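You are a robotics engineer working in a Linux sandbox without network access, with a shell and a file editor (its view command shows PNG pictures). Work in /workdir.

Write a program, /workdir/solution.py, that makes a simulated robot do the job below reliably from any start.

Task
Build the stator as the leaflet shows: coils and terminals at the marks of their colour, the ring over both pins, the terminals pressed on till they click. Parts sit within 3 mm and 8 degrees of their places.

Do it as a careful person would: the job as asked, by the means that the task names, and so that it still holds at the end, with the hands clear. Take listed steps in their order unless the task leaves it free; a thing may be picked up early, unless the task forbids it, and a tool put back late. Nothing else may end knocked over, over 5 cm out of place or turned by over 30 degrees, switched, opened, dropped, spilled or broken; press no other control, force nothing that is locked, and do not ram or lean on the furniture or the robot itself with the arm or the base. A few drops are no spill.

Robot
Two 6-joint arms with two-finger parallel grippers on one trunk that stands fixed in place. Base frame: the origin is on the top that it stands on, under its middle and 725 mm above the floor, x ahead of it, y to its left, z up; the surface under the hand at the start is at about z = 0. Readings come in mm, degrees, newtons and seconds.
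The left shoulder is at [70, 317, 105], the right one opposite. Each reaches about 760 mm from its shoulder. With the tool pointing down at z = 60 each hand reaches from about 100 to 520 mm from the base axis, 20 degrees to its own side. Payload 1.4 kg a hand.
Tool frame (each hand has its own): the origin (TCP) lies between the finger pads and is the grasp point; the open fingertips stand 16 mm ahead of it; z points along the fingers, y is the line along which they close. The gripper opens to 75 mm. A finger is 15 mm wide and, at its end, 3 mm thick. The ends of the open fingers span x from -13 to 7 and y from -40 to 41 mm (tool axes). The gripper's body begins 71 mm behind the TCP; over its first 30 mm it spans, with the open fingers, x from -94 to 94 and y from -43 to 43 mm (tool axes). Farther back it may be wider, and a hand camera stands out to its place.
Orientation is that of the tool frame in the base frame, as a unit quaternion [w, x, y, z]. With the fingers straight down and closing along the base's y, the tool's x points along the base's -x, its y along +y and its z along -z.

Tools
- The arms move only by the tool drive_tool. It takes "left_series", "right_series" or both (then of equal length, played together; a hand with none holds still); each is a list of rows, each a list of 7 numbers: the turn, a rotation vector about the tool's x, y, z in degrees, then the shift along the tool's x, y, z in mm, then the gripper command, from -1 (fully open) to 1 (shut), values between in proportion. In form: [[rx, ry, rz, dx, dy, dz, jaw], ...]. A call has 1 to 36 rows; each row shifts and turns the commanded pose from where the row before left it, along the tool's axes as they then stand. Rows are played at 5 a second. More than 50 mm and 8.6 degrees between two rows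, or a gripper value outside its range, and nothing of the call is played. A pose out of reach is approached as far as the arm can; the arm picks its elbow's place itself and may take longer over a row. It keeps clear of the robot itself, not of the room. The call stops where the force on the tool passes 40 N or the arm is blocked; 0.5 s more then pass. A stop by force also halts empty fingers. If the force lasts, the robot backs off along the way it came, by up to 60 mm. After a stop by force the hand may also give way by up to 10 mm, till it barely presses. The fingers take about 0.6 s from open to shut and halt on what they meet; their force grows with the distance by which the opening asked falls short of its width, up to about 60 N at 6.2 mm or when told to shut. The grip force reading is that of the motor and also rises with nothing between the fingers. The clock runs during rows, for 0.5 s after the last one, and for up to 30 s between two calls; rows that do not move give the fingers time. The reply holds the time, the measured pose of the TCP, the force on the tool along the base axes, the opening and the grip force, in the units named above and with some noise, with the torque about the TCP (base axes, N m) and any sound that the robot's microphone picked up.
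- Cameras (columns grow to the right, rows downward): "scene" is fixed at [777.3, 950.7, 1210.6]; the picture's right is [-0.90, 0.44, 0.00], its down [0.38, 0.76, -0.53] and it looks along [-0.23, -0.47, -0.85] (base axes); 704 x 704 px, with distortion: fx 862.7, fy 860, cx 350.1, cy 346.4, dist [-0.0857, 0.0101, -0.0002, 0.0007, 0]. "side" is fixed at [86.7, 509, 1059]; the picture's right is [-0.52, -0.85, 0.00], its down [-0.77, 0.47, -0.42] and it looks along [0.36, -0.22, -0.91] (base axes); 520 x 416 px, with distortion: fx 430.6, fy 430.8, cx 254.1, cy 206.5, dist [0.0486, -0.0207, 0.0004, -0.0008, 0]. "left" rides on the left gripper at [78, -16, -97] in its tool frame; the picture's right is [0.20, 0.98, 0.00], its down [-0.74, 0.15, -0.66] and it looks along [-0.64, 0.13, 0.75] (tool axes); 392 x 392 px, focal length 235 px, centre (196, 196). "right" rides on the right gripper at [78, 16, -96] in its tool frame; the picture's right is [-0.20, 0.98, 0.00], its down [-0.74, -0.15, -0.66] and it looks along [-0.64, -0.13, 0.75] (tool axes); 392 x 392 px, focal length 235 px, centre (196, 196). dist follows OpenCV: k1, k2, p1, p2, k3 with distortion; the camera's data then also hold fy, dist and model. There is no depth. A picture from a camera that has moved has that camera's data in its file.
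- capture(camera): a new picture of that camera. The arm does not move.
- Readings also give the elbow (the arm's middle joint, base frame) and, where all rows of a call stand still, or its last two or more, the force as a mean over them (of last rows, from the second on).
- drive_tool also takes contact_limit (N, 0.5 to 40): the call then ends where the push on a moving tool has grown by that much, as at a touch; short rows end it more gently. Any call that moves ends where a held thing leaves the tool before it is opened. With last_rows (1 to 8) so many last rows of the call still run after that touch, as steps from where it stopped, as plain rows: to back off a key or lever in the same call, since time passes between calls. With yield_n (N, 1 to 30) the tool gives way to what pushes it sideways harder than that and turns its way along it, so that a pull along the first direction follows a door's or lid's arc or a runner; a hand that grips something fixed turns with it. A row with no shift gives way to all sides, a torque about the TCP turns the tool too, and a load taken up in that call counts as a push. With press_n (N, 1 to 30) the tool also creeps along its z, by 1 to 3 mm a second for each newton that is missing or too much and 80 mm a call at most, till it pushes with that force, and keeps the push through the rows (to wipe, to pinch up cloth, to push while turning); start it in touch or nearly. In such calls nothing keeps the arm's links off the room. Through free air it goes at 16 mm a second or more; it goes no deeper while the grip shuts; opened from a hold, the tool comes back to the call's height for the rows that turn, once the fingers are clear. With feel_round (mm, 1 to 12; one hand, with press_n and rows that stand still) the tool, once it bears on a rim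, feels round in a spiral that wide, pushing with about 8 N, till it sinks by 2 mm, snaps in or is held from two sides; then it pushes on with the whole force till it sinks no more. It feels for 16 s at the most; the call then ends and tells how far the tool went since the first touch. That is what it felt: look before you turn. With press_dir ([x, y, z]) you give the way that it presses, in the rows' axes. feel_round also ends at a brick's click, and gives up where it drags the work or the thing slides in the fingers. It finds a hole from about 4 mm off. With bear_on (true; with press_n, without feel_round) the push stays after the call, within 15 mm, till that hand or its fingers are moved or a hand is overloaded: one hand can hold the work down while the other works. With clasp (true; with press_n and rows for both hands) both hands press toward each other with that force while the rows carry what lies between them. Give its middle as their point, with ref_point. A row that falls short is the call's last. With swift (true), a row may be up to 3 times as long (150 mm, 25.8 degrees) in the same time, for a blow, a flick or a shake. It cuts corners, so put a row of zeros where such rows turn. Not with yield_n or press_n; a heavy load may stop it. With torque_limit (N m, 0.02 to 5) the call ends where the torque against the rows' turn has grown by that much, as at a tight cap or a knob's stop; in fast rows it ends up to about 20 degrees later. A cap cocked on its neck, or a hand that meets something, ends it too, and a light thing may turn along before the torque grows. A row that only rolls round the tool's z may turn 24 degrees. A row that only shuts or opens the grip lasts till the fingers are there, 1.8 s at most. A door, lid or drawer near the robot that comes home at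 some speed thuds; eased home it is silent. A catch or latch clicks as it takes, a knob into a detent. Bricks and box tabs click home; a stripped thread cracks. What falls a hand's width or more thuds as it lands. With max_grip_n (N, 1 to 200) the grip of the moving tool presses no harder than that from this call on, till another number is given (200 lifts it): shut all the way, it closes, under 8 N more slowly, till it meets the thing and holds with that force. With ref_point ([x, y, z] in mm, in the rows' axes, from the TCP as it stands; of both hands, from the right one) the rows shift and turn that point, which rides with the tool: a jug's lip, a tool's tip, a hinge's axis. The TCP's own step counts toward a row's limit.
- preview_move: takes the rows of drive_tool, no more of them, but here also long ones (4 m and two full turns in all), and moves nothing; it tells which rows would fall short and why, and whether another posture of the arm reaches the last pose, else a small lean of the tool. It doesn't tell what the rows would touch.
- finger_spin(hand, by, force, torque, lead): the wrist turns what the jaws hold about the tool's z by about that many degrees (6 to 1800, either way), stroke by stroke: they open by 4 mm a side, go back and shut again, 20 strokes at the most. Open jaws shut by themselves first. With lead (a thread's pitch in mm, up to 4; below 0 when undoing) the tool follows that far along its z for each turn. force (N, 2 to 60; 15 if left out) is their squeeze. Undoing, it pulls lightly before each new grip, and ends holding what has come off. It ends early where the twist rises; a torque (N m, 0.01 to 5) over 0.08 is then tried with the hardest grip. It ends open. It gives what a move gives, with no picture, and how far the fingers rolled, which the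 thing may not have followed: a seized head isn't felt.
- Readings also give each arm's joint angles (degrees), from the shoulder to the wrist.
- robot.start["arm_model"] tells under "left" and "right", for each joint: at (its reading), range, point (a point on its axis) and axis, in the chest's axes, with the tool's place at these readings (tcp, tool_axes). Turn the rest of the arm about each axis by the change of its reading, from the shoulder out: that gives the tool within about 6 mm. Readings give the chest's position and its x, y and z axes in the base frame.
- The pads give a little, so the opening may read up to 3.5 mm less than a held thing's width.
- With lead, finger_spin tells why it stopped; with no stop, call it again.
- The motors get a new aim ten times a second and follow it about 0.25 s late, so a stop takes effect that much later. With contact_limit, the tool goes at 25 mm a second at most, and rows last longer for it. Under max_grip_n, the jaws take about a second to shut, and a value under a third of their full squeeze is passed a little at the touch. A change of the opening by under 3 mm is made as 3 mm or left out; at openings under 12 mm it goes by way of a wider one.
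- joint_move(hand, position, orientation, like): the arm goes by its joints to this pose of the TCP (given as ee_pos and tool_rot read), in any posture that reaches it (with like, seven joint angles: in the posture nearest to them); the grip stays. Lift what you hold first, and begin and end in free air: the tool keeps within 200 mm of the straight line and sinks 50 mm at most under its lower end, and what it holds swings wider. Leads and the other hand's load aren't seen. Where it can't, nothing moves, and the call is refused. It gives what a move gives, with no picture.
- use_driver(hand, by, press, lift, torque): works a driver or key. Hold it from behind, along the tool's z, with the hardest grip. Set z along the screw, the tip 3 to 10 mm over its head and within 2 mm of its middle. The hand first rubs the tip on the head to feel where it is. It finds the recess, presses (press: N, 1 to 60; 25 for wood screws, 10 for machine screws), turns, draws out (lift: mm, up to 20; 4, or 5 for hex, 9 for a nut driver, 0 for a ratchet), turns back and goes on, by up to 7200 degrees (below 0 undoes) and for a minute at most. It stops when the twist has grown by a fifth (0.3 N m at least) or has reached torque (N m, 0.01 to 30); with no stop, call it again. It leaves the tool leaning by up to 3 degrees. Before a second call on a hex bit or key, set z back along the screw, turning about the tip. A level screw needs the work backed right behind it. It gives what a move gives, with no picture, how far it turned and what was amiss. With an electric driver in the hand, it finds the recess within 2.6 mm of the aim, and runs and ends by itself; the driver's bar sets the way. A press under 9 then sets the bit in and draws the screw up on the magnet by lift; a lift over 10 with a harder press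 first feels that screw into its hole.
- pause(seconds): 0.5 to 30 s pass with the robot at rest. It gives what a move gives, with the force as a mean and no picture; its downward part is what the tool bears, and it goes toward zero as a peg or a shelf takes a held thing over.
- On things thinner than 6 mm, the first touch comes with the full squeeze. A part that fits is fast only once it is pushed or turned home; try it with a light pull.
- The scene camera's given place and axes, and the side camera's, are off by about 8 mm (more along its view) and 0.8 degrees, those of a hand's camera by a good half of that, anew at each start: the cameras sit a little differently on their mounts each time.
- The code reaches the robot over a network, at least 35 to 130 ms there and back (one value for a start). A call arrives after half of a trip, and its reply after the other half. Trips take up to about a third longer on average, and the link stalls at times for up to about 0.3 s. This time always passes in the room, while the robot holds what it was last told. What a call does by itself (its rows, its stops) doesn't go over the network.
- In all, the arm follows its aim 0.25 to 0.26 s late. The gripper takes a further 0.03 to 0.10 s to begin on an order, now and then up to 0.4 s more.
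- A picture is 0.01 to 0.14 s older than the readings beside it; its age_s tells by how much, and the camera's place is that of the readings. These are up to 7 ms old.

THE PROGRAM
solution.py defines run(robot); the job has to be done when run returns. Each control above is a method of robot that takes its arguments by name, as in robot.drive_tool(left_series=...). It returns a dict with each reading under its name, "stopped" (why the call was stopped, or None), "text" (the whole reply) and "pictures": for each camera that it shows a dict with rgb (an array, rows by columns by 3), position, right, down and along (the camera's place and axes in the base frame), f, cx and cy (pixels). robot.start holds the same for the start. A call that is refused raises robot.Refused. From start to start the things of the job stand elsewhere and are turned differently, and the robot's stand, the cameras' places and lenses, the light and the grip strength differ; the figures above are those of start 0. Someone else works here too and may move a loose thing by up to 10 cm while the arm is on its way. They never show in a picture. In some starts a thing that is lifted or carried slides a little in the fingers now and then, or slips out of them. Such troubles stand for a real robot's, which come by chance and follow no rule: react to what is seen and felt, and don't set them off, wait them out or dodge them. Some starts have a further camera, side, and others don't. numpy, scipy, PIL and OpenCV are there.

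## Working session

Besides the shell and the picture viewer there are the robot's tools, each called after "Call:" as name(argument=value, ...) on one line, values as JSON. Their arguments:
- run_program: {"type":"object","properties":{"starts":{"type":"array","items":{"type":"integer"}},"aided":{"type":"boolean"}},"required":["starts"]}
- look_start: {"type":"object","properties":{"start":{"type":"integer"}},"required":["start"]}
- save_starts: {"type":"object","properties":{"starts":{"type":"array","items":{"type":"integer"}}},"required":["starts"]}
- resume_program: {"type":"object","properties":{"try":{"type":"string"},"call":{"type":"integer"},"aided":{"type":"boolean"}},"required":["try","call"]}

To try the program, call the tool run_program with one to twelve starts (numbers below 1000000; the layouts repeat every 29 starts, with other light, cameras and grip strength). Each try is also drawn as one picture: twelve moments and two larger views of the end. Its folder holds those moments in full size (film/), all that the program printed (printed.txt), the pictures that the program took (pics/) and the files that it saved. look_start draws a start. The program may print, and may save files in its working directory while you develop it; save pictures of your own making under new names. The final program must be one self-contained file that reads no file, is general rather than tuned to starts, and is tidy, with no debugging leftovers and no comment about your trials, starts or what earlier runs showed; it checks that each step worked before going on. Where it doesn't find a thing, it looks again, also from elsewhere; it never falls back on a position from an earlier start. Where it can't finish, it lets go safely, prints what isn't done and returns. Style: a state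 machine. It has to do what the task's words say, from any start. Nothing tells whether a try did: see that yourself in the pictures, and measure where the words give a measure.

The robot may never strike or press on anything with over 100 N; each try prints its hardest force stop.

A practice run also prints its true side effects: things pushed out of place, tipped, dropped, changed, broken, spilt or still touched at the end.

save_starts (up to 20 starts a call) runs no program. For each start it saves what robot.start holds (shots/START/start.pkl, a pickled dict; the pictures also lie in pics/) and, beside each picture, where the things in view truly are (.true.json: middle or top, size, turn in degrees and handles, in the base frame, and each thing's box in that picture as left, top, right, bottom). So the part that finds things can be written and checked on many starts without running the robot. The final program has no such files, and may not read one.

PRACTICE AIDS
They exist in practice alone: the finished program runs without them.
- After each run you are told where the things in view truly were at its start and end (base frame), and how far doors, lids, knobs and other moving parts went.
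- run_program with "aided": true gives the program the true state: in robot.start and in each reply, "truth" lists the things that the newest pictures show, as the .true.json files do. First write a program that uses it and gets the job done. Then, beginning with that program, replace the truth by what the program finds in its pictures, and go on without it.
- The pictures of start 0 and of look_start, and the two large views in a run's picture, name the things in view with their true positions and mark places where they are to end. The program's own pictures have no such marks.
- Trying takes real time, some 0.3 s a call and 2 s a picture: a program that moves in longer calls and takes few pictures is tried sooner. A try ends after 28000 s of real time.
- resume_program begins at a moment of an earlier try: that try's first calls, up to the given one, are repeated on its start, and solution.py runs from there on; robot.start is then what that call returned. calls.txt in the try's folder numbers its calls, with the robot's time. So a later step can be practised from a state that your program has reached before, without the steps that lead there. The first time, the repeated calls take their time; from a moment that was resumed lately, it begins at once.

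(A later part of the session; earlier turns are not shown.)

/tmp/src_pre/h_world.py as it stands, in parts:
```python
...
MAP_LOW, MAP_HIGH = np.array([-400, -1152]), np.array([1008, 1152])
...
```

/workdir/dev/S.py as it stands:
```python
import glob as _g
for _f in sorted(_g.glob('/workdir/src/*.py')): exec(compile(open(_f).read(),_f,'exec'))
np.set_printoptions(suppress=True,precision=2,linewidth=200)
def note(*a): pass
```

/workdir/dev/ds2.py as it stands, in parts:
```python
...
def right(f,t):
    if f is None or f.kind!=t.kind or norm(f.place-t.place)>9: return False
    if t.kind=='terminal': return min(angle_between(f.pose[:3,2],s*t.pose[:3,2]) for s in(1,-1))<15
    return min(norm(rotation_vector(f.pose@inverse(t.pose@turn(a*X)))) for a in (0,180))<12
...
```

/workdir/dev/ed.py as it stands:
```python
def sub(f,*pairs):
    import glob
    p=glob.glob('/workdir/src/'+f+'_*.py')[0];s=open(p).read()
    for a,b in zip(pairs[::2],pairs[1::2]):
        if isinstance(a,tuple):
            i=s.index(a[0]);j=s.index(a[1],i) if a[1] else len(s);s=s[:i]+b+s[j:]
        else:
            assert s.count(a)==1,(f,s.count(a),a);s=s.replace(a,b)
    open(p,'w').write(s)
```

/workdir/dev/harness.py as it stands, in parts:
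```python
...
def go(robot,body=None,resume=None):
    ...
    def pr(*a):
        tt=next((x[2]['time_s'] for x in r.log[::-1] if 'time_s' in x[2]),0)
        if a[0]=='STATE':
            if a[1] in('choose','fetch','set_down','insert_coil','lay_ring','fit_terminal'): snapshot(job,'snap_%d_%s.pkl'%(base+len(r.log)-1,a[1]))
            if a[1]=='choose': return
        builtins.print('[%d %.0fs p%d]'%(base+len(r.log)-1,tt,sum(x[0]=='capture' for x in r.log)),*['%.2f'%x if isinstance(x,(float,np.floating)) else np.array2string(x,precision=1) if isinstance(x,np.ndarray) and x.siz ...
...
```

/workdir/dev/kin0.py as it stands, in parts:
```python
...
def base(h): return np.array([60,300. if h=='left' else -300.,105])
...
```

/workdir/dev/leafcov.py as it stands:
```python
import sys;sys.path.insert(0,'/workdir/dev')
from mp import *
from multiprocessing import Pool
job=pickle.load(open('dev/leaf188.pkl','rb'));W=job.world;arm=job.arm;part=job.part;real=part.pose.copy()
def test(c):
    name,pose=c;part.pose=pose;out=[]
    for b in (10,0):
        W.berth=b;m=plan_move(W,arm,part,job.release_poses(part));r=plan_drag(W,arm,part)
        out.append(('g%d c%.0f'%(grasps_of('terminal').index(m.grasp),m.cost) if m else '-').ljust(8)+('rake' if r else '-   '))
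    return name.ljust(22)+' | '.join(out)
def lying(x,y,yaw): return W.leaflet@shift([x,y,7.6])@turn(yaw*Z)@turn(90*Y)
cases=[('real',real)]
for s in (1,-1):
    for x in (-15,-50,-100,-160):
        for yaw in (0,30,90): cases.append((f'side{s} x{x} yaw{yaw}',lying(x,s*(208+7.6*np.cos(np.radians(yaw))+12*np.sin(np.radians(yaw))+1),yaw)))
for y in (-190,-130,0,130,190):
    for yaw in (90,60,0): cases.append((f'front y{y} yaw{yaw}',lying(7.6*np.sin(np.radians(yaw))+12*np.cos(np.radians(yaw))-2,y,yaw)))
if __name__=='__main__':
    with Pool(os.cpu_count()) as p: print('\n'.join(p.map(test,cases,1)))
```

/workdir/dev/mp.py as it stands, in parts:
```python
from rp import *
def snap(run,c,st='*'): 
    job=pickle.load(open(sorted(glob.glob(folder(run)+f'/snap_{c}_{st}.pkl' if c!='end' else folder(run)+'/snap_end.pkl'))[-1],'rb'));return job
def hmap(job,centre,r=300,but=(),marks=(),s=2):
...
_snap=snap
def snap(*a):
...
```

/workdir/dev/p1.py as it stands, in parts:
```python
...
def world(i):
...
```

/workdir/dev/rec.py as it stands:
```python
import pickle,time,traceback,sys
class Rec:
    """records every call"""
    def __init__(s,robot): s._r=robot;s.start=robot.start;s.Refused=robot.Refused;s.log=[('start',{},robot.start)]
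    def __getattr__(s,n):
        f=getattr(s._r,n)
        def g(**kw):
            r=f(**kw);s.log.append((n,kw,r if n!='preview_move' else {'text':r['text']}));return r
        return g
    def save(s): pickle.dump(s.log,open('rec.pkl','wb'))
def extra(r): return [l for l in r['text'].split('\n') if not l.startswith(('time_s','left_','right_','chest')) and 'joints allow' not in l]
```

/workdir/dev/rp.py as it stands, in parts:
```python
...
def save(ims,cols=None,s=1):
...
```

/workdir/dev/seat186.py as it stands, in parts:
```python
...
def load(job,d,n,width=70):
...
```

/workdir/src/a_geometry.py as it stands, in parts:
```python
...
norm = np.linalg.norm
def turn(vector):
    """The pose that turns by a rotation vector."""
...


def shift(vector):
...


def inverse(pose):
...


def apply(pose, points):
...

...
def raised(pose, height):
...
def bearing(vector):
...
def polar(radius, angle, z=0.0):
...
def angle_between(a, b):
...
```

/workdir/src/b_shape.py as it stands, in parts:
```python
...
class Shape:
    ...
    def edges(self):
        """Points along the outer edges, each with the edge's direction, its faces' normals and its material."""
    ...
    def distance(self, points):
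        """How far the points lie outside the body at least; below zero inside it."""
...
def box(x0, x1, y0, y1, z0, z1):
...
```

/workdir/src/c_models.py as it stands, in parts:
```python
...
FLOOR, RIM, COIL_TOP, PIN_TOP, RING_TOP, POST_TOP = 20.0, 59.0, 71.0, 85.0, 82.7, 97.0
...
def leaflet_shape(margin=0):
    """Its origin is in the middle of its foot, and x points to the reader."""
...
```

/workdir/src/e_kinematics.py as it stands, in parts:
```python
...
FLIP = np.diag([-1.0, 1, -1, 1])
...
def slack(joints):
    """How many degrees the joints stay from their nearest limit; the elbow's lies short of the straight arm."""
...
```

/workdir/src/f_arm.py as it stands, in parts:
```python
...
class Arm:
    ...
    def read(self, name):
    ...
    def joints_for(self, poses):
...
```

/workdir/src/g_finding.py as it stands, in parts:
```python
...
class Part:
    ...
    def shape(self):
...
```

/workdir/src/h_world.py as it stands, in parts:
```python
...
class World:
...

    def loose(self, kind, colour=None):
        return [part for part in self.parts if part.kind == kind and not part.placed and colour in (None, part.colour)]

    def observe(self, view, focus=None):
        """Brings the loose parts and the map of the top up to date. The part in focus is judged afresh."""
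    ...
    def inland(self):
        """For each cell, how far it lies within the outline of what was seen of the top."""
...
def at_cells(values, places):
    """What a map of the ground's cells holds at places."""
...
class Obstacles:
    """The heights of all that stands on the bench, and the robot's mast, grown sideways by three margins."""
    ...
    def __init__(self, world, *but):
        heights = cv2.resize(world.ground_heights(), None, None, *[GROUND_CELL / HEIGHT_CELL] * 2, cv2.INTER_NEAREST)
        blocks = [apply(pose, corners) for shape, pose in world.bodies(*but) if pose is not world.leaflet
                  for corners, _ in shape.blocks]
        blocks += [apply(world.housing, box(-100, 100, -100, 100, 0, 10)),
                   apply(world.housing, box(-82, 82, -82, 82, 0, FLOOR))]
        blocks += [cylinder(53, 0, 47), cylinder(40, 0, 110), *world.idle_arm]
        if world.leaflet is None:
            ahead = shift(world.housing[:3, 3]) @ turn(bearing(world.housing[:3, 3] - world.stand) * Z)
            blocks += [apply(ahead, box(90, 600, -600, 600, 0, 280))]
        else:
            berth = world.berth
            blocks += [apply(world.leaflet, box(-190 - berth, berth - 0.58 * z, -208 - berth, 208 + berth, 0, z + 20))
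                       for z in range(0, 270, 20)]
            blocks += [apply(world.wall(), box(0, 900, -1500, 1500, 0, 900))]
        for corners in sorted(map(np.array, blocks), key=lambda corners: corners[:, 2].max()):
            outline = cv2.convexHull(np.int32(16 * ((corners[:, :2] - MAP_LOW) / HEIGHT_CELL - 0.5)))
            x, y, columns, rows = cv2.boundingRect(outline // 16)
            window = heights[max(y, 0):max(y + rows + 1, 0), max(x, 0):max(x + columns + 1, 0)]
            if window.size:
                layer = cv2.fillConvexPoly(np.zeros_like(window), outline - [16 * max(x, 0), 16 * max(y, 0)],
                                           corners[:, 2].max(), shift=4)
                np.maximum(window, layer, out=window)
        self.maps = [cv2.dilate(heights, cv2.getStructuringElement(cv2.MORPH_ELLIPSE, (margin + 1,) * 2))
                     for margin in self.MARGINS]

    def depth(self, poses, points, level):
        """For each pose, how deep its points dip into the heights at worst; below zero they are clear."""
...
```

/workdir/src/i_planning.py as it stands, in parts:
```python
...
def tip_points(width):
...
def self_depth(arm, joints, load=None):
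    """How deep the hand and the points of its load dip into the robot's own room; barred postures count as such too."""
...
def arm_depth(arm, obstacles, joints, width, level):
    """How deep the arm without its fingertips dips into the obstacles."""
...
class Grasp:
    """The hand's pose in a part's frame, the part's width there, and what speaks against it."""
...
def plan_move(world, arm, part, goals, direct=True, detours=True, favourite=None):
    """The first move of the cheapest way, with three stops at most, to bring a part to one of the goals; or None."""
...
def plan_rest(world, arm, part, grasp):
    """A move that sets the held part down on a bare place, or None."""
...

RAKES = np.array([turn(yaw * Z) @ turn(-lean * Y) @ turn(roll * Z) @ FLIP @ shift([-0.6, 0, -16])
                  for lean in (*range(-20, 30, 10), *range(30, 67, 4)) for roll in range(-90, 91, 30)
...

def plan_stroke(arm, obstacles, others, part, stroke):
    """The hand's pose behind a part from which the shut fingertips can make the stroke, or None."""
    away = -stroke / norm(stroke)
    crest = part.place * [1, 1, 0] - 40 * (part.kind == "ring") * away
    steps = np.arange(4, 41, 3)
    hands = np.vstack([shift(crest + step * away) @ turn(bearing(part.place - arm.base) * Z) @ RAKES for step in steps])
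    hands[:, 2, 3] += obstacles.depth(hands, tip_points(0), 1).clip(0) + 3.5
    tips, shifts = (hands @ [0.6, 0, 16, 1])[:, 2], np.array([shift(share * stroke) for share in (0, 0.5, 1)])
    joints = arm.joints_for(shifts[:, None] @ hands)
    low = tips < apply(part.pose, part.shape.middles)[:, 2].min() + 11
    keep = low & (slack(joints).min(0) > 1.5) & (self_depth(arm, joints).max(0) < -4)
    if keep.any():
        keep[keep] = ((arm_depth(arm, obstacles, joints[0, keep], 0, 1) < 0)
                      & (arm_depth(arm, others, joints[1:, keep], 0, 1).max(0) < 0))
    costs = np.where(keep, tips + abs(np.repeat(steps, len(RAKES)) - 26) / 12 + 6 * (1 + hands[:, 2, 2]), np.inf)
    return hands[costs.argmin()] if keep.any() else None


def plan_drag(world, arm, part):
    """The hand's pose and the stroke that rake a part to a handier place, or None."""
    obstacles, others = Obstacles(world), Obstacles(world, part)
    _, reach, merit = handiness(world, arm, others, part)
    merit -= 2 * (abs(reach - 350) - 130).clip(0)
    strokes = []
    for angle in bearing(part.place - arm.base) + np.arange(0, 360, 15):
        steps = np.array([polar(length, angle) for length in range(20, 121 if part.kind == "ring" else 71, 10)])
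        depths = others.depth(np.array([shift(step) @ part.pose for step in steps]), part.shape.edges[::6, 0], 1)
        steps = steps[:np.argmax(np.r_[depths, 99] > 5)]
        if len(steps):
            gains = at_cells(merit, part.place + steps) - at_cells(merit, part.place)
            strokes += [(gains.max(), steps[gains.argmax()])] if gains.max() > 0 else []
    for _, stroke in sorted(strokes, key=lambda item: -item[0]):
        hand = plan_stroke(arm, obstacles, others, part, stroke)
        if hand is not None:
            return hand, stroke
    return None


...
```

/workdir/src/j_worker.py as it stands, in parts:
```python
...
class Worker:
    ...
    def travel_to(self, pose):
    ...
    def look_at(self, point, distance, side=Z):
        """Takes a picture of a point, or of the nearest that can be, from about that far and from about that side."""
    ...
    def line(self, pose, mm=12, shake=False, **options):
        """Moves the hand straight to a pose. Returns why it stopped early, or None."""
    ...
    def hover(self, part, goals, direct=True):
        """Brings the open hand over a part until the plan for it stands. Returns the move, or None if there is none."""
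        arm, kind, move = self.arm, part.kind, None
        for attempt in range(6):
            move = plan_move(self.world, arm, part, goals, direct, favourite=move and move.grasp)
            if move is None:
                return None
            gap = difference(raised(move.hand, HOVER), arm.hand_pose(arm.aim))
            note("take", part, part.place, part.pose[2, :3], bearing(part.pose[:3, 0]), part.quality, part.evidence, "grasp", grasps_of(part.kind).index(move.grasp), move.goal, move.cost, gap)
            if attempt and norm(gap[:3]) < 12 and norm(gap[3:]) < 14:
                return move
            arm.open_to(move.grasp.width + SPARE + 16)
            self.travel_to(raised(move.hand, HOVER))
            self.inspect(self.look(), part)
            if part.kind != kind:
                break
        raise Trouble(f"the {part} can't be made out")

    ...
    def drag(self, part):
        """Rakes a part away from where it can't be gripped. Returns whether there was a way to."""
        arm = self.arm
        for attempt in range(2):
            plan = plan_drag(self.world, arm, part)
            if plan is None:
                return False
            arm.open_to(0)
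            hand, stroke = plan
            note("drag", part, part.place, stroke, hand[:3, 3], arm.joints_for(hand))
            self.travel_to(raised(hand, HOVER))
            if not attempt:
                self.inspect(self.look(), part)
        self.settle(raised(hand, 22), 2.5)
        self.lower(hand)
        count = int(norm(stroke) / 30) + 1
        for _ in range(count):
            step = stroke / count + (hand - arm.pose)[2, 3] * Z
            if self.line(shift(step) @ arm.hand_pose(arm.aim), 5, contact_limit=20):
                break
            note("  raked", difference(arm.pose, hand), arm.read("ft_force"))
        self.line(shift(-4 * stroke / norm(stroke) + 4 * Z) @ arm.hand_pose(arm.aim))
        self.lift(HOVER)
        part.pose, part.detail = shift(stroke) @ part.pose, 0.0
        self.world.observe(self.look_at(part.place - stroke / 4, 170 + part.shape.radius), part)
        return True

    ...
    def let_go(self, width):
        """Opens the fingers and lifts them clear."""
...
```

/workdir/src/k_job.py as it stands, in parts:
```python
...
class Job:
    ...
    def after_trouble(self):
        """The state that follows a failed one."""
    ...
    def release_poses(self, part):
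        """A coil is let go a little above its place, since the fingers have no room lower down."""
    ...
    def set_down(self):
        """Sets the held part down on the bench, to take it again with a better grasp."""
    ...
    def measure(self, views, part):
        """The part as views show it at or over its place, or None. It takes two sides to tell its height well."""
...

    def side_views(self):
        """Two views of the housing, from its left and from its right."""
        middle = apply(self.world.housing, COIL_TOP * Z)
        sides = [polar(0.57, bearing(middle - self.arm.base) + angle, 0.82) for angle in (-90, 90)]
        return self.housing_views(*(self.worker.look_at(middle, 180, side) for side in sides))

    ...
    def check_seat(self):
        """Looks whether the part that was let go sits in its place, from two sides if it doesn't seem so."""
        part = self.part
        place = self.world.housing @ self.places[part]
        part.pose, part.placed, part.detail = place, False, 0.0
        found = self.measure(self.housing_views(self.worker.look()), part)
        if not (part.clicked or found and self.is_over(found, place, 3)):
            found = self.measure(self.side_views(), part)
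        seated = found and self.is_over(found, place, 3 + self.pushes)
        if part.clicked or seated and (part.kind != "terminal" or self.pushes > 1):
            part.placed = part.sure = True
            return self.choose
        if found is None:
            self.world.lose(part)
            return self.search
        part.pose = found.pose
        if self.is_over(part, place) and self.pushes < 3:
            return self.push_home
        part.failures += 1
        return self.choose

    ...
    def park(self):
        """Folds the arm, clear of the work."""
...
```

```bash
cd /workdir; grep -n "def distance" -A6 src/b_shape.py; python3 --version; python3 - <<'E'
import sys; sys.path.insert(0,'dev')
from ed import sub
sub('h', '''            blocks += [apply(world.leaflet, box(-190 - berth, berth - 0.58 * z, -208 - berth, 208 + berth, 0, z + 20))
                       for z in range(0, 270, 20)]
''','''            blocks += [apply(world.leaflet, box(-190 - berth, berth - 0.58 * low, -208 - berth, 208 + berth, 0, high))
                       for low, high in zip(levels, levels[1:])]
''',
'''            berth = world.berth
''','''            berth, levels = world.berth, [*range(0, 20, 5), *range(20, 281, 20)]
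''',
'''    def loose(self, kind''','''    def close_in(self, part):
        """Leaves no more room about the leaflet than the part does that is to be taken."""
        gap = leaflet_shape().distance(apply(inverse(self.leaflet) @ part.pose, part.shape.corners)).min()
        self.berth = np.clip(gap - 4, -8, BERTH)

    def loose(self, kind''')
sub('i', ('RAKES = np.array(','def plan_stroke'), '''RAKES = np.array([turn(yaw * Z) @ turn(-lean * Y) @ turn(tilt * X) @ turn(roll * Z) @ FLIP @ shift([-0.6, 0, -16])
                  for lean in (*range(-20, 30, 10), *range(30, 67, 4)) for roll in range(-90, 91, 30)
                  for yaw, tilt in ((-10, 0), (0, 0), (10, 0), (0, -20), (0, 20), (0, -40), (0, 40))])


''')
sub('j','''        for attempt in range(6):
            move = plan_move(''','''        for attempt in range(6):
            self.world.close_in(part)
            move = plan_move(''',
'''            plan = plan_drag(self.world''','''            self.world.close_in(part)
            plan = plan_drag(self.world''')
E
python3 - <<'E'
import re
s=open('/workdir/dev/leafcov.py').read()
s=s.replace("""    for b in (10,0):
        W.berth=b;m=""","""    for b in (0,):
        W.close_in(part);t=time.time();m=""").replace("('rake' if r else '-   '))","('rake %s tilt %.0f'%(np.round(W.leaflet[:3,:3].T@r[1]),angle_between(r[0][:3,2],-Z)) if r else '-   ')+' b%.0f t%.1f'%(W.berth,time.time()-t))").replace("from mp import *","from mp import *\nimport time")
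open('/workdir/dev/leafcov.py','w').write(s)
E
time python3 dev/leafcov.py
```

```text
40:    def distance(self, points):
41-        """How far the points lie outside the body at least; below zero inside it."""
42-        heights = points.astype(np.float32) @ self.planes[..., :3].reshape(-1, 3).T + self.planes[..., 3].ravel()
43-        return heights.reshape(len(points), *self.planes.shape[:2]).max(2).min(1)
44-
45-    def cast(self, origin, rays):
46-        """Range, material and normal where each unit ray first meets the body."""
Python 3.13.15
real                  g25 c17 rake [68. 16.  0.] tilt 22 b-3 t1.7
side1 x-15 yaw0       g25 c17 rake [70. -2.  0.] tilt 22 b-3 t2.1
side1 x-15 yaw30      g4 c19  rake [62. 33.  0.] tilt 41 b-4 t0.6
side1 x-15 yaw90      g13 c12 rake [62. 33.  0.] tilt 22 b-5 t0.6
side1 x-50 yaw0       -       rake [68. 16.  0.] tilt 48 b-3 t1.3
side1 x-50 yaw30      -       rake [68. 16.  0.] tilt 28 b-4 t1.3
side1 x-50 yaw90      g11 c13 rake [62. 33.  0.] tilt 48 b-5 t1.0
side1 x-100 yaw0      -       -    b-3 t1.7
side1 x-100 yaw30     -       rake [68. 16.  0.] tilt 53 b-4 t0.6
side1 x-100 yaw90     -       rake [68. 16.  0.] tilt 53 b-5 t0.6
side1 x-160 yaw0      -       -    b-3 t2.3
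side1 x-160 yaw30     -       -    b-4 t2.1
side1 x-160 yaw90     -       rake [29.  7.  0.] tilt 63 b-5 t1.5
side-1 x-15 yaw0      -       -    b-3 t1.8
side-1 x-15 yaw30     -       rake [68. 15.  0.] tilt 46 b-1 t0.4
side-1 x-15 yaw90     -       rake [68. 15.  0.] tilt 46 b-5 t0.4
side-1 x-50 yaw0      -       -    b-3 t0.6
side-1 x-50 yaw30     -       -    b-1 t0.6
side-1 x-50 yaw90     -       -    b-5 t0.9
side-1 x-100 yaw0     -       -    b-3 t0.4
side-1 x-100 yaw30    -       -    b-1 t0.8
side-1 x-100 yaw90    -       -    b-5 t0.7
side-1 x-160 yaw0     -       -    b-3 t1.5
side-1 x-160 yaw30    -       -    b-1 t1.8
side-1 x-160 yaw90    -       -    b-5 t1.5
front y-190 yaw90     g25 c18 rake [39. 58.  0.] tilt 38 b-3 t0.9
front y-190 yaw60     -       rake [52. 46.  0.] tilt 34 b-4 t0.4
front y-190 yaw0      g6 c15  rake [52. 46.  0.] tilt 36 b-6 t0.6
front y-130 yaw90     -       rake [28. 64.  0.] tilt 36 b-3 t1.6
front y-130 yaw60     -       rake [43. 55.  0.] tilt 36 b-4 t0.7
front y-130 yaw0      g8 c14  rake [43. 55.  0.] tilt 20 b-6 t0.9
front y0 yaw90        -       -    b-3 t2.7
front y0 yaw60        -       -    b-4 t2.7
front y0 yaw0         -       -    b-6 t2.7
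front y130 yaw90      -       rake [25. 65.  0.] tilt 42 b-3 t1.6
front y130 yaw60      g4 c19  rake [41. 57.  0.] tilt 20 b-4 t0.8
front y130 yaw0       -       rake [41. 57.  0.] tilt 38 b-6 t0.5
front y190 yaw90      g25 c17 rake [16. 68.  0.] tilt 39 b-3 t1.8
front y190 yaw60      g11 c15 rake [48. 51.  0.] tilt 10 b-4 t0.6
front y190 yaw0       g10 c13 rake [48. 51.  0.] tilt 46 b-6 t1.0
real	0m25.245s
user	0m41.900s
sys	0m4.904s
```

```bash
cd /workdir; cat > dev/cover.py <<'E'
import sys;sys.path.insert(0,'/workdir/dev')
from mp import *
from PIL import Image
from multiprocessing import Pool
job=pickle.load(open('dev/leaf188.pkl','rb'));W=job.world;arm=job.arm;part=job.part;W.berth=0
H=Obstacles(W,part).maps[0];free=np.uint8(H<1);D=2*cv2.distanceTransform(free,cv2.DIST_L2,5)
rng=np.random.default_rng(0);ys,xs=np.nonzero((D>8)&(D<11));P=np.c_[xs,ys]*2+1+MAP_LOW
P=P[(norm(P-arm.base[:2],axis=1)<760)&(at_cells(W.inland(),P)>0)];rng.shuffle(P);pts=[]
for p in P:
    if all(norm(p-q)>24 for q in pts): pts.append(p)
gy,gx=np.gradient(cv2.GaussianBlur(D,(0,0),2))
def test(p):
    c,r=((p-MAP_LOW)//2).astype(int);yaw=np.degrees(np.arctan2(gy[r,c],gx[r,c]))+90+180*(c%2)
    part.pose=shift([*p,7.6])@turn(yaw*Z)@turn(90*Y);W.close_in(part)
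    return 0 if plan_move(W,arm,part,job.release_poses(part)) else 1 if plan_drag(W,arm,part) else 2
if __name__=='__main__':
    with Pool(2) as pool: R=pool.map(test,pts,1)
    print(np.bincount(R))
    im=cv2.cvtColor(np.uint8(60+np.clip(np.sqrt(H/120)*190,0,190)),cv2.COLOR_GRAY2RGB)
    for p,r in zip(pts,R): cv2.circle(im,tuple(((p-MAP_LOW)//2).astype(int).tolist()),4,[(0,255,0),(255,255,0),(255,0,0)][r],-1)
    Image.fromarray(cv2.resize(im[330:1020,60:650][::-1],None,None,1.3,1.3)).save('v/a.png')
E
time python3 dev/cover.py
```

```text
[71 48 54]
real	1m19.096s
user	2m15.596s
sys	0m13.431s
```

View /workdir/v/a.png

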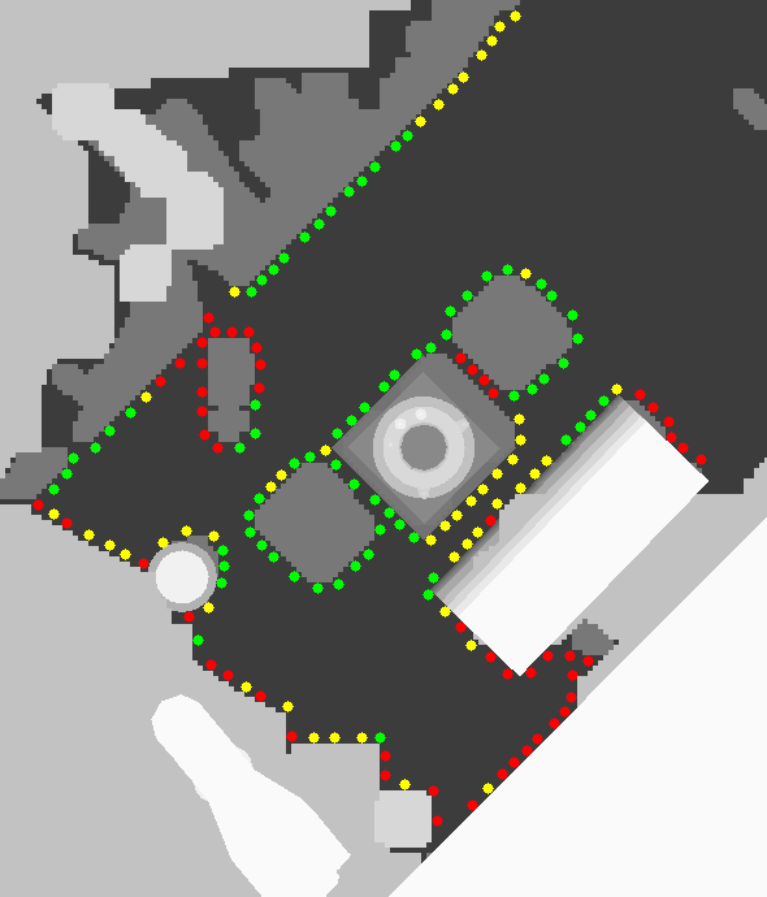

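```bash
cd /workdir; python3 - <<'E'
import sys; sys.path.insert(0,'dev')
from ed import sub
sub('i','''    strokes = []
    for angle''','''    # The part may graze what it passes.
    core = apply(part.pose, part.shape.edges[::6, 0])
    core[:, :2] += (part.place - core)[:, :2] * 7 / part.shape.radius
    strokes = []
    for angle''',
'''others.depth(np.array([shift(step) @ part.pose for step in steps]), part.shape.edges[::6, 0], 1)''',
'''others.depth(np.array([shift(step) for step in steps]), core, 1)''')
sub('k','''    def side_views(self):
        """Two views of the housing, from its left and from its right."""
        middle = apply(self.world.housing, COIL_TOP * Z)
        sides = [polar(0.57, bearing(middle - self.arm.base) + angle, 0.82) for angle in (-90, 90)]
''','''    def side_views(self, swing=0):
        """Two views of the housing, from its left and from its right, or swung round by that much from there."""
        middle = apply(self.world.housing, COIL_TOP * Z)
        sides = [polar(0.57, bearing(middle - self.arm.base) + swing + angle, 0.82) for angle in (-90, 90)]
''',
'''            found = self.measure(self.side_views(), part)
''','''            found = next(filter(None, (self.measure(self.side_views(swing), part) for swing in (0, 55, -55))), None)
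''',
'''from two sides if it doesn't seem so."""''','''from more sides if it doesn't seem so."""''')
E
time python3 dev/cover.py; python3 dev/leafcov.py | awk '{print ($0 ~ /rake|g[0-9]/)}' | sort | uniq -c
```

```text
[71 58 44]
     11 0
     29 1
real	1m50.905s
user	3m3.860s
sys	0m15.968s
```

View /workdir/v/a.png

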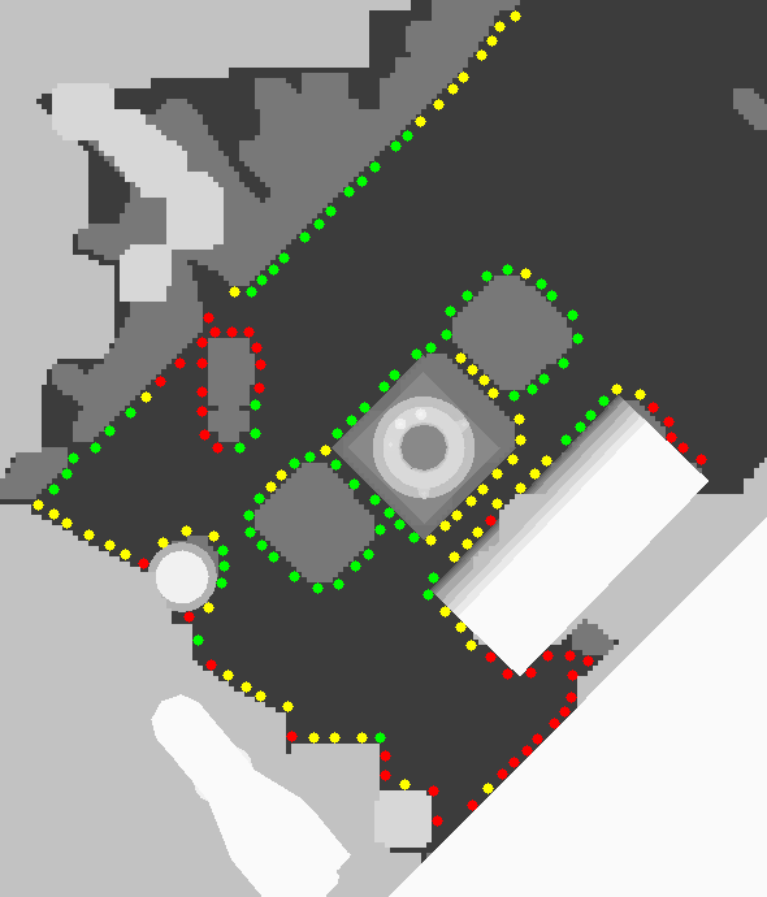

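```bash
cd /workdir; cat > solution.py <<'E'
import sys;sys.path.insert(0,'/workdir/dev')
from harness import *
def body(job,pr):
    arm=job.arm;arm.reply=job.robot.start;arm.aim=arm.joints;arm.adrift=True;job.world.berth=BERTH
    job.state=job.choose;job.run()
def run(robot): go(robot,body,('046_start188',962,'fetch'))
E
```

```text
(no output)
```

Call:
resume_program(try="045_start188", call=1078)

```text
start 188: the program ran to its end; ended at 1693 s after 123 calls; force stops 0; side effects: none; picture: runs/047_start188/film.png
truly, at the start (base frame, mm): red coil middle [516.0, 390.0, 31.0], turned -135.0 degrees; red coil middle [356.0, 20.0, 26.0], turned 10.0 degrees; yellow coil middle [466.0, 341.0, 31.0], turned -135.0 degrees; yellow coil middle [182.0, 133.0, 31.0], turned -135.0 degrees; blue coil middle [481.0, 425.0, 31.0], turned -135.0 degrees; blue coil middle [203.0, 12.0, 31.0], turned -135.0 degrees; red coil middle [133.0, 83.0, 31.0], turned -135.0 degrees; red coil middle [431.0, 376.0, 31.0], turned -135.0 degrees; yellow coil middle [168.0, 48.0, 31.0], turned -135.0 degrees; yellow coil middle [616.0, 417.0, 26.0], turned -65.0 degrees; blue coil middle [217.0, 97.0, 31.0], turned -135.0 degrees; blue coil middle [545.0, 289.0, 27.0], turned 120.0 degrees; connection ring middle [742.0, 509.0, 13.0], turned -170.0 degrees; red terminal middle [-50.0, 193.0, 8.0], turned 133.0 degrees; yellow terminal middle [57.0, 86.0, 14.0], turned -128.0 degrees; blue terminal middle [276.0, -49.0, 8.0], turned -34.0 degrees
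truly, at the end (base frame, mm): red coil middle [405.0, 235.0, 46.0], turned 46.0 degrees; red coil middle [381.0, 249.0, 46.0], turned 74.0 degrees; yellow coil middle [381.0, 147.0, 46.0], turned -75.0 degrees; yellow coil middle [405.0, 160.0, 46.0], turned -44.0 degrees; blue coil middle [317.0, 185.0, 46.0], turned -165.0 degrees; blue coil middle [419.0, 185.0, 46.0], turned -15.0 degrees; red coil middle [330.0, 161.0, 46.0], turned -134.0 degrees; red coil middle [354.0, 147.0, 46.0], turned -105.0 degrees; yellow coil middle [331.0, 235.0, 46.0], turned 135.0 degrees; yellow coil middle [354.0, 249.0, 46.0], turned 105.0 degrees; blue coil middle [317.0, 212.0, 46.0], turned 166.0 degrees; blue coil middle [419.0, 211.0, 46.0], turned 15.0 degrees; connection ring middle [373.0, 203.0, 84.0], turned -135.0 degrees; red terminal middle [364.0, 249.0, 99.0], turned 92.0 degrees; yellow terminal middle [332.0, 234.0, 99.0], turned 21.0 degrees; blue terminal middle [317.0, 203.0, 99.0], turned -173.0 degrees
```

```bash
cd /workdir; cp dev/final_045.py solution.py; cat runs/047_start188/log.txt | grep -v -E "settle|housing|hold" | cut -c1-170 | head -60; cat runs/047_start188/printed.txt
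```

```text
[962 1515s p0] STATE fetch
[967 1520s p1] PRINT Trouble in fetch: the blue terminal isn't where it was
[967 1520s p1] STATE recover
[969 1523s p1] STATE search
[969 1523s p1] STATE survey
[975 1526s p4] survey [292. -44.   0.] 15 15
[975 1526s p4] survey [-196. -236.    0.] 15 15
[979 1546s p5] survey [ 244. -212.    0.] 15 15
[983 1550s p6] survey [444.   4.   0.] 16 16
[983 1550s p6] STATE fetch
[983 1550s p6] take blue terminal [384.7 -34.2   7.6] [ 1.  0. -0.] -173.28 16.82 0.15 grasp 25 None 16.17 [-19.  -59.5 -53.2 -43.6   5.1 124.2]
[987 1560s p7] take blue terminal [384.6 -34.7   7.6] [1. 0. 0.] -140.92 17.18 0.17 grasp 25 None 14.57 [-0.  -0.6 -0.  -0.  -0.   0.2]
[987 1560s p7] STATE pick_up
[991 1569s p7]   lower [ 1.4 -0.5  3.5] [-0.3 -0.4  1.3]
[992 1569s p7]   lower [-0.4 -0.5  0.7] [0.3 0.5 0.1]
[993 1571s p7] shut 27.00 60.2 [-1.2 -0.4  1.7]
[997 1574s p8] in hand [-0.5 -0.2  0.5 -0.1  0.   0.2]
[997 1574s p8] STATE set_down
[1006 1585s p9]   down False [ 1.   0.3  0.   0.3 -0.3 -0. ]
[1007 1587s p9]   opened 17.63 [ 0.1 -1.   0.5]
[1009 1589s p9]   lifted 44.70
[1012 1591s p10] STATE fetch
[1012 1591s p10] take blue terminal [340.9 452.5   7.6] [1. 0. 0.] -63.80 25.57 0.36 grasp 4 None 7.41 [ -7.3  -3.2   1.6 -20.3 -45.5  86.3]
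[1016 1598s p11] take blue terminal [342.3 452.1   7.6] [1. 0. 0.] -43.11 37.17 0.54 grasp 4 None 5.83 [ 1.3 -0.1  0.  -0.   0.  -1.7]
[1016 1598s p11] STATE pick_up
[1020 1604s p11]   lower [0.5 0.9 2. ] [-0.1  0.1  1.8]
[1021 1605s p11]   lower [0.8 0.1 1.6] [-2.3 -0.5  3.7]
[1022 1606s p11]   lower [0.1 1.1 1.2] [-3.  -1.9  8.6]
[1023 1607s p11] shut 13.60 60.1 [ 0.3 -0.1  2.5]
[1027 1610s p12] in hand [ 1.   0.1  0.5 -0.  -0.1 -0. ]
[1027 1610s p12] STATE set_down
[1035 1621s p13]   down False [ 0.3  1.1 -0.4  0.4 -0.2 -0.2]
[1036 1622s p13]   opened 22.25 [-0.1  0.4  0.1]
[1038 1624s p13]   lifted 48.58
[1041 1627s p14] STATE fetch
[1041 1627s p14] take blue terminal [339.6 454.1  14. ] [0. 0. 1.] 4.13 4.00 0.38 grasp 2 12 0.76 [ 2.4 -3.1  5.6 20.3 12.8  4.1]
[1045 1631s p15] take blue terminal [340.3 454.4  14. ] [-0.  0.  1.] 3.95 34.23 0.43 grasp 2 12 -0.77 [ 0.6  0.2 -0.   0.1  0.1 -0.2]
[1045 1631s p15] STATE pick_up
[1049 1636s p15]   lower [1.2 0.6 2.2] [0.4 0.6 1. ]
[1050 1637s p15]   lower [-1.6  0.  -0.5] [0.6 0.4 1.1]
[1051 1639s p15] shut 13.90 60. [-0.1  0.   0.8]
[1055 1642s p16] in hand [-0.8  0.1 -0.3 -0.  -0.6 -0. ]
[1055 1642s p16] STATE fit_terminal
[1060 1652s p17] ring 368.03 372.95 [-0.4 -0.   0.7 -0.2 -0.1  0.4]
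[1064 1657s p18] ring 364.34 363.74 [-0.4  0.1  0.5 -0.4 -0.   0.4]
[1064 1657s p18] lined up [ 0.2 -0.2 16.4 -0.2  0.1 -0.1]
[1066 1660s p18] STOPPED stopped in row 5 (left hand): the force on the tool changed by as much as was asked; the commanded pose now li [-0.1 -0.6 -0.1]
[1066 1660s p18] in [ 0.  -0.8  8.5  0.   0.1  0. ]
[1067 1662s p18]   bearing 110.49 [-1.1  0.3  0.6]
[1067 1662s p18] leant [-0.5 -0.3 -0.5  0.3  0.3 -0. ]
[1068 1664s p18]   bearing 108.48 [-5.2 -3.1 15.9]
[1069 1667s p18]   eased 108.98 [-4.  -0.1  4. ]
[1069 1667s p18] pressed [-0.5 -0.2 -2.   1.2  1.5 -0.3] 1
[1070 1669s p18]   opened 104.55 [-0.9  0.1  0.8]
[1072 1670s p18]   lifted 131.48
[1072 1670s p18] STATE check_seat
[1074 1671s p19] MEASURE blue terminal [-0.1 -0.1 -1.1  0.2 -0.8 -0. ] [30, 30, 0, 0]
[1074 1671s p19] STATE check_all
[1083 1684s p21] MEASURE ring [ 0.4 -0.3 -0.1 -0.1 -0.  -0.1] [328, 328, 113, 117, 409, 414, 139, 141, 0, 0]
[1083 1684s p21] MEASURE yellow terminal [-0.  -0.4 -0.5  0.4  0.5  0. ] [20, 6, 0, 0, 44, 46, 46, 0]
```

```bash
cd /workdir; cat > dev/torture2.py <<'E'
import sys;sys.path.insert(0,'/workdir/dev')
from harness import *
def body(job,pr):
    state=job.fold_arms
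    while state!=job.choose: state=state()
    w,arm,world=job.worker,job.arm,job.world
    s=np.sign(apply(inverse(world.leaflet),arm.base)[1]) or 1
    targets=[((-55,s*242),(-55,s*213)),((36,s*165),(3,s*165)),((36,-s*165),(3,-s*165))]
    spots0,drag0=S.free_spots,S.plan_drag
    def until(colour,limit):
        def choose():
            parts=[p for p in world.loose('terminal',colour) if p.sure or p.failures<2]
            if not parts: return job.search
            job.part=max(parts,key=lambda p:p.sure);return job.fetch
        job.choose=choose;job.effort=0;job.state=choose
        while job.state not in(job.set_down,job.fit_terminal) and job.effort<limit:
            pr('STATE+',job.state.__name__)
            try: job.state=job.state()
            except Trouble as e: pr('PRINT trouble',e);job.state=job.after_trouble()
        del job.choose
        return w.held is not None
    def rest(spot=None):
        if spot is not None: S.free_spots=lambda *a,**k:[spot]
        job.move=plan_rest(world,arm,job.part,replace(job.move.grasp,pose=inverse(w.in_hand)));S.free_spots=spots0
        ok=job.move is not None
        if not ok: job.move=plan_rest(world,arm,job.part,Grasp(inverse(w.in_hand),15,0,False))
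        with suppress(Trouble): job.set_down()
        return ok
    order=sorted(world.loose('terminal'),key=lambda p:abs(norm(p.place-arm.base)-330))
    for (a,b),colour in zip(targets,[order[0].colour]*3):
        a,b=(apply(world.leaflet,[*p,0]) for p in(a,b))
        if any(norm((p.place-a)[:2])<65 and p.kind!='terminal' for p in world.parts): pr('PRINT crowded');continue
        if not until(colour,20): pr('PRINT NOT TAKEN');break
        if not rest(a): pr('PRINT cannot set there');continue
        try:
            part=world.loose('terminal',colour)[0];stroke=(b-part.place)*[1,1,0];world.berth=0
            hand=plan_stroke(arm,Obstacles(world),Obstacles(world,part),part,stroke)
            if hand is not None: S.plan_drag=lambda *x:(hand,stroke);w.drag(part)
        except (Trouble,IndexError) as e: pr('PRINT shove',e)
        S.plan_drag=drag0
        pr('PRINT SHOVED',[np.round(apply(inverse(world.leaflet),p.place)) for p in world.loose('terminal',colour)])
        ok=until(colour,25);pr('PRINT RESULT',ok,job.effort)
        if not ok: break
        rest()
    job.park()
def run(robot): go(robot,body)
E
cp dev/torture2.py solution.py
```

```text
(no output)
```

Call:
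run_program(starts=[10,11,13,6])

```text
start 10: the program ran to its end; ended at 195 s after 127 calls; force stops 0; side effects: none; picture: runs/048_start10/film.png
truly, at the start (base frame, mm): red coil middle [285.0, -58.0, 31.0], turned -90.0 degrees; red coil middle [445.0, -383.0, 26.0], turned 107.0 degrees; yellow coil middle [289.0, -178.0, 27.0], turned 16.0 degrees; yellow coil middle [235.0, -478.0, 31.0], turned -90.0 degrees; blue coil middle [235.0, -58.0, 31.0], turned -90.0 degrees; blue coil middle [432.0, -531.0, 26.0], turned -6.0 degrees; red coil middle [235.0, -548.0, 31.0], turned -90.0 degrees; red coil middle [235.0, -128.0, 31.0], turned -90.0 degrees; yellow coil middle [296.0, -635.0, 26.0], turned 46.0 degrees; yellow coil middle [451.0, -37.0, 26.0], turned 154.0 degrees; blue coil middle [285.0, -478.0, 31.0], turned -90.0 degrees; blue coil middle [432.0, -145.0, 26.0], turned -160.0 degrees; connection ring middle [217.0, 83.0, 13.0], turned -97.0 degrees; red terminal middle [229.0, -658.0, 8.0], turned 86.0 degrees; yellow terminal middle [183.0, -747.0, 8.0], turned 42.0 degrees; blue terminal middle [402.0, -604.0, 8.0], turned -104.0 degrees
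truly, at the end (base frame, mm): red coil middle [285.0, -58.0, 31.0], turned -90.0 degrees; red coil middle [445.0, -383.0, 26.0], turned 107.0 degrees; yellow coil middle [289.0, -178.0, 27.0], turned 16.0 degrees; yellow coil middle [235.0, -478.0, 31.0], turned -90.0 degrees; blue coil middle [235.0, -58.0, 31.0], turned -90.0 degrees; blue coil middle [432.0, -531.0, 26.0], turned -6.0 degrees; red coil middle [235.0, -548.0, 31.0], turned -90.0 degrees; red coil middle [235.0, -128.0, 31.0], turned -90.0 degrees; yellow coil middle [296.0, -635.0, 26.0], turned 46.0 degrees; yellow coil middle [451.0, -37.0, 26.0], turned 154.0 degrees; blue coil middle [285.0, -478.0, 31.0], turned -90.0 degrees; blue coil middle [432.0, -145.0, 26.0], turned -160.0 degrees; connection ring middle [217.0, 83.0, 13.0], turned -97.0 degrees; red terminal middle [164.0, -650.0, 8.0], turned -89.0 degrees; yellow terminal middle [183.0, -747.0, 8.0], turned 42.0 degrees; blue terminal middle [402.0, -604.0, 8.0], turned -104.0 degrees

start 11: the program ran to its end; ended at 226 s after 133 calls; force stops 0; side effects: none; picture: runs/048_start11/film.png
truly, at the start (base frame, mm): red coil middle [182.0, -14.0, 31.0], turned -88.0 degrees; red coil middle [307.0, -377.0, 28.0], turned -124.0 degrees; yellow coil middle [185.0, -83.0, 31.0], turned -88.0 degrees; yellow coil middle [185.0, -428.0, 31.0], turned -90.0 degrees; blue coil middle [132.0, -15.0, 31.0], turned -88.0 degrees; blue coil middle [370.0, -460.0, 26.0], turned 46.0 degrees; red coil middle [185.0, -498.0, 31.0], turned -90.0 degrees; red coil middle [96.0, -69.0, 27.0], turned 14.0 degrees; yellow coil middle [235.0, -498.0, 31.0], turned -90.0 degrees; yellow coil middle [389.0, -19.0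, 26.0], turned -31.0 degrees; blue coil middle [235.0, -428.0, 31.0], turned -90.0 degrees; blue coil middle [326.0, -65.0, 26.0], turned -11.0 degrees; connection ring middle [247.0, 152.0, 13.0], turned -103.0 degrees; red terminal middle [108.0, -562.0, 8.0], turned -65.0 degrees; yellow terminal middle [172.0, -586.0, 8.0], turned -84.0 degrees; blue terminal middle [289.0, -635.0, 8.0], turned 176.0 degrees
truly, at the end (base frame, mm): red coil middle [182.0, -14.0, 31.0], turned -88.0 degrees; red coil middle [307.0, -377.0, 28.0], turned -124.0 degrees; yellow coil middle [185.0, -83.0, 31.0], turned -88.0 degrees; yellow coil middle [185.0, -428.0, 31.0], turned -90.0 degrees; blue coil middle [132.0, -15.0, 31.0], turned -88.0 degrees; blue coil middle [370.0, -460.0, 26.0], turned 46.0 degrees; red coil middle [185.0, -498.0, 31.0], turned -90.0 degrees; red coil middle [96.0, -69.0, 27.0], turned 14.0 degrees; yellow coil middle [235.0, -498.0, 31.0], turned -90.0 degrees; yellow coil middle [389.0, -19.0, 26.0], turned -31.0 degrees; blue coil middle [235.0, -428.0, 31.0], turned -90.0 degrees; blue coil middle [326.0, -65.0, 26.0], turned -11.0 degrees; connection ring middle [247.0, 152.0, 13.0], turned -103.0 degrees; red terminal middle [108.0, -562.0, 8.0], turned -65.0 degrees; yellow terminal middle [397.0, -393.0, 7.0], turned -30.0 degrees; blue terminal middle [289.0, -635.0, 8.0], turned 176.0 degrees

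start 13: the program ran to its end; ended at 322 s after 222 calls; force stops 0; side effects: none; picture: runs/048_start13/film.png
truly, at the start (base frame, mm): red coil middle [197.0, -32.0, 31.0], turned -45.0 degrees; red coil middle [487.0, -260.0, 27.0], turned -26.0 degrees; yellow coil middle [247.0, -82.0, 31.0], turned -45.0 degrees; yellow coil middle [334.0, -360.0, 26.0], turned -133.0 degrees; blue coil middle [101.0, -125.0, 18.0], turned 33.0 degrees; blue coil middle [584.0, -282.0, 26.0], turned -7.0 degrees; red coil middle [235.0, -437.0, 26.0], turned 74.0 degrees; red coil middle [158.0, -263.0, 26.0], turned 61.0 degrees; yellow coil middle [518.0, -398.0, 31.0], turned -45.0 degrees; yellow coil middle [233.0, 3.0, 31.0], turned -45.0 degrees; blue coil middle [432.0, -307.0, 27.0], turned 138.0 degrees; blue coil middle [282.0, -47.0, 31.0], turned -45.0 degrees; connection ring middle [105.0, 125.0, 13.0], turned -20.0 degrees; red terminal middle [427.0, -578.0, 8.0], turned -161.0 degrees; yellow terminal middle [616.0, -463.0, 8.0], turned -21.0 degrees; blue terminal middle [578.0, -487.0, 8.0], turned -101.0 degrees
truly, at the end (base frame, mm): red coil middle [197.0, -32.0, 31.0], turned -45.0 degrees; red coil middle [487.0, -260.0, 27.0], turned -26.0 degrees; yellow coil middle [247.0, -82.0, 31.0], turned -45.0 degrees; yellow coil middle [334.0, -360.0, 26.0], turned -133.0 degrees; blue coil middle [101.0, -125.0, 18.0], turned 33.0 degrees; blue coil middle [584.0, -282.0, 26.0], turned -7.0 degrees; red coil middle [235.0, -437.0, 26.0], turned 74.0 degrees; red coil middle [158.0, -263.0, 26.0], turned 61.0 degrees; yellow coil middle [518.0, -398.0, 31.0], turned -45.0 degrees; yellow coil middle [233.0, 3.0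, 31.0], turned -45.0 degrees; blue coil middle [432.0, -307.0, 27.0], turned 138.0 degrees; blue coil middle [282.0, -47.0, 31.0], turned -45.0 degrees; connection ring middle [105.0, 125.0, 13.0], turned -20.0 degrees; red terminal middle [355.0, -476.0, 7.0], turned 92.0 degrees; yellow terminal middle [616.0, -463.0, 8.0], turned -21.0 degrees; blue terminal middle [578.0, -487.0, 8.0], turned -101.0 degrees

start 6: the program ran to its end; ended at 271 s after 162 calls; force stops 0; side effects: none; picture: runs/048_start6/film.png
truly, at the start (base frame, mm): red coil middle [193.0, 101.0, 31.0], turned 45.0 degrees; red coil middle [454.0, 433.0, 31.0], turned 45.0 degrees; yellow coil middle [242.0, 150.0, 31.0], turned 45.0 degrees; yellow coil middle [517.0, 186.0, 26.0], turned 25.0 degrees; blue coil middle [228.0, 65.0, 31.0], turned 45.0 degrees; blue coil middle [504.0, 483.0, 31.0], turned 45.0 degrees; red coil middle [640.0, 356.0, 26.0], turned -90.0 degrees; red coil middle [342.0, 50.0, 26.0], turned -105.0 degrees; yellow coil middle [539.0, 447.0, 31.0], turned 45.0 degrees; yellow coil middle [126.0, 207.0, 26.0], turned 117.0 degrees; blue coil middle [490.0, 398.0, 31.0], turned 45.0 degrees; blue coil middle [187.0, 276.0, 26.0], turned 25.0 degrees; connection ring middle [174.0, -118.0, 13.0], turned 108.0 degrees; red terminal middle [684.0, 394.0, 8.0], turned 180.0 degrees; yellow terminal middle [628.0, 471.0, 8.0], turned -174.0 degrees; blue terminal middle [420.0, 532.0, 8.0], turned 176.0 degrees
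truly, at the end (base frame, mm): red coil middle [193.0, 101.0, 31.0], turned 45.0 degrees; red coil middle [454.0, 433.0, 31.0], turned 45.0 degrees; yellow coil middle [242.0, 150.0, 31.0], turned 45.0 degrees; yellow coil middle [517.0, 186.0, 26.0], turned 25.0 degrees; blue coil middle [228.0, 65.0, 31.0], turned 45.0 degrees; blue coil middle [504.0, 483.0, 31.0], turned 45.0 degrees; red coil middle [640.0, 356.0, 26.0], turned -90.0 degrees; red coil middle [342.0, 50.0, 26.0], turned -105.0 degrees; yellow coil middle [539.0, 447.0, 31.0], turned 45.0 degrees; yellow coil middle [126.0, 207.0, 26.0], turned 117.0 degrees; blue coil middle [490.0, 398.0, 31.0], turned 45.0 degrees; blue coil middle [187.0, 276.0, 26.0], turned 25.0 degrees; connection ring middle [174.0, -118.0, 13.0], turned 108.0 degrees; red terminal middle [684.0, 394.0, 8.0], turned 180.0 degrees; yellow terminal middle [628.0, 471.0, 8.0], turned -174.0 degrees; blue terminal middle [427.0, 114.0, 7.0], turned -50.0 degrees
```

```bash
cd /workdir; cp dev/final_045.py solution.py; for d in runs/048*; do echo == $d; grep -E "PRINT|drag |Error|STOPPED" $d/log.txt | cut -c1-170; done
```

```text
== runs/048_start10
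[95 159s p22] PRINT cannot set there
[95 159s p22] PRINT crowded
[118 183s p25] STOPPED stopped in row 5 (right hand): the force on the tool changed by as much as was asked; the commanded pose now l [-0.3  0.3  0.3]
[124 189s p26] PRINT cannot set there
== runs/048_start11
[103 186s p24] PRINT cannot set there
[131 218s p28] PRINT cannot set there
[131 218s p28] PRINT crowded
== runs/048_start13
[103 166s p24] PRINT cannot set there
[133 204s p28] drag red terminal [345.7  22.2   7.6] [23.5 26.2 -0. ] [327.4   0.9  19.5] [ 42.3  30.9  90.   62.2   3.4 -93.6]
[137 213s p29] drag red terminal [345.3  23.6   7.6] [23.5 26.2 -0. ] [327.4   0.9  19.5] [ 42.3  30.9  90.   62.2   3.4 -93.6]
[154 233s p30] PRINT SHOVED [array([  24., -168.,   26.])]
[180 274s p35] PRINT RESULT True 1
[220 318s p41] PRINT cannot set there
== runs/048_start6
[107 196s p25] PRINT cannot set there
[127 223s p28] STOPPED stopped in row 5 (left hand): the force on the tool changed by as much as was asked; the commanded pose now li [ 2.5 -2.5  0.9]
[133 230s p29] PRINT cannot set there
[160 263s p33] PRINT cannot set there
```

```bash
cd /workdir; python3 - <<'E'
s=open('dev/torture2.py').read()
s=s.replace("""        if not rest(a): pr('PRINT cannot set there');continue
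""","""        world.berth=0;ob=Obstacles(world,w.held);rng=np.random.default_rng(1);best=None
        for k in range(1500):
            hand=turn(rng.normal(0,25,3)*[1,1,0])@turn(rng.uniform(0,360)*Z)@FLIP;hand=shift(a+20*Z-(hand@w.in_hand)[:3,3])@hand;j=arm.joints_for(hand)
            if slack(j)>4 and self_depth(arm,j)<-20 and abs((hand@w.in_hand)[2,2])<0.5 and ob.depth(hand,tip_points(24),2)<-4 and arm_depth(arm,ob,j,24,2)<0: best=hand;break
        if best is None: pr('PRINT cannot set there');rest();continue
        try:
            w.travel_to(raised(best,30));w.line(raised(best,-6),contact_limit=8);part=w.held;w.let_go(24)
            part.pose=shift(a+7.6*Z-part.place)@part.pose;world.observe(w.look_at(a,190),part)
        except Trouble as e:
            pr('PRINT drop',e)
            if w.held: rest();continue
""").replace("stroke=(b-part.place)*[1,1,0];","stroke=(b-a)/norm(b-a);stroke=stroke*((b-part.place)@stroke+2);").replace("        if any(norm((p.place-a)[:2])<65","        if any(norm((p.place-a)[:2])<50")
open('dev/torture2.py','w').write(s)
E
cp dev/torture2.py solution.py
```

```text
(no output)
```

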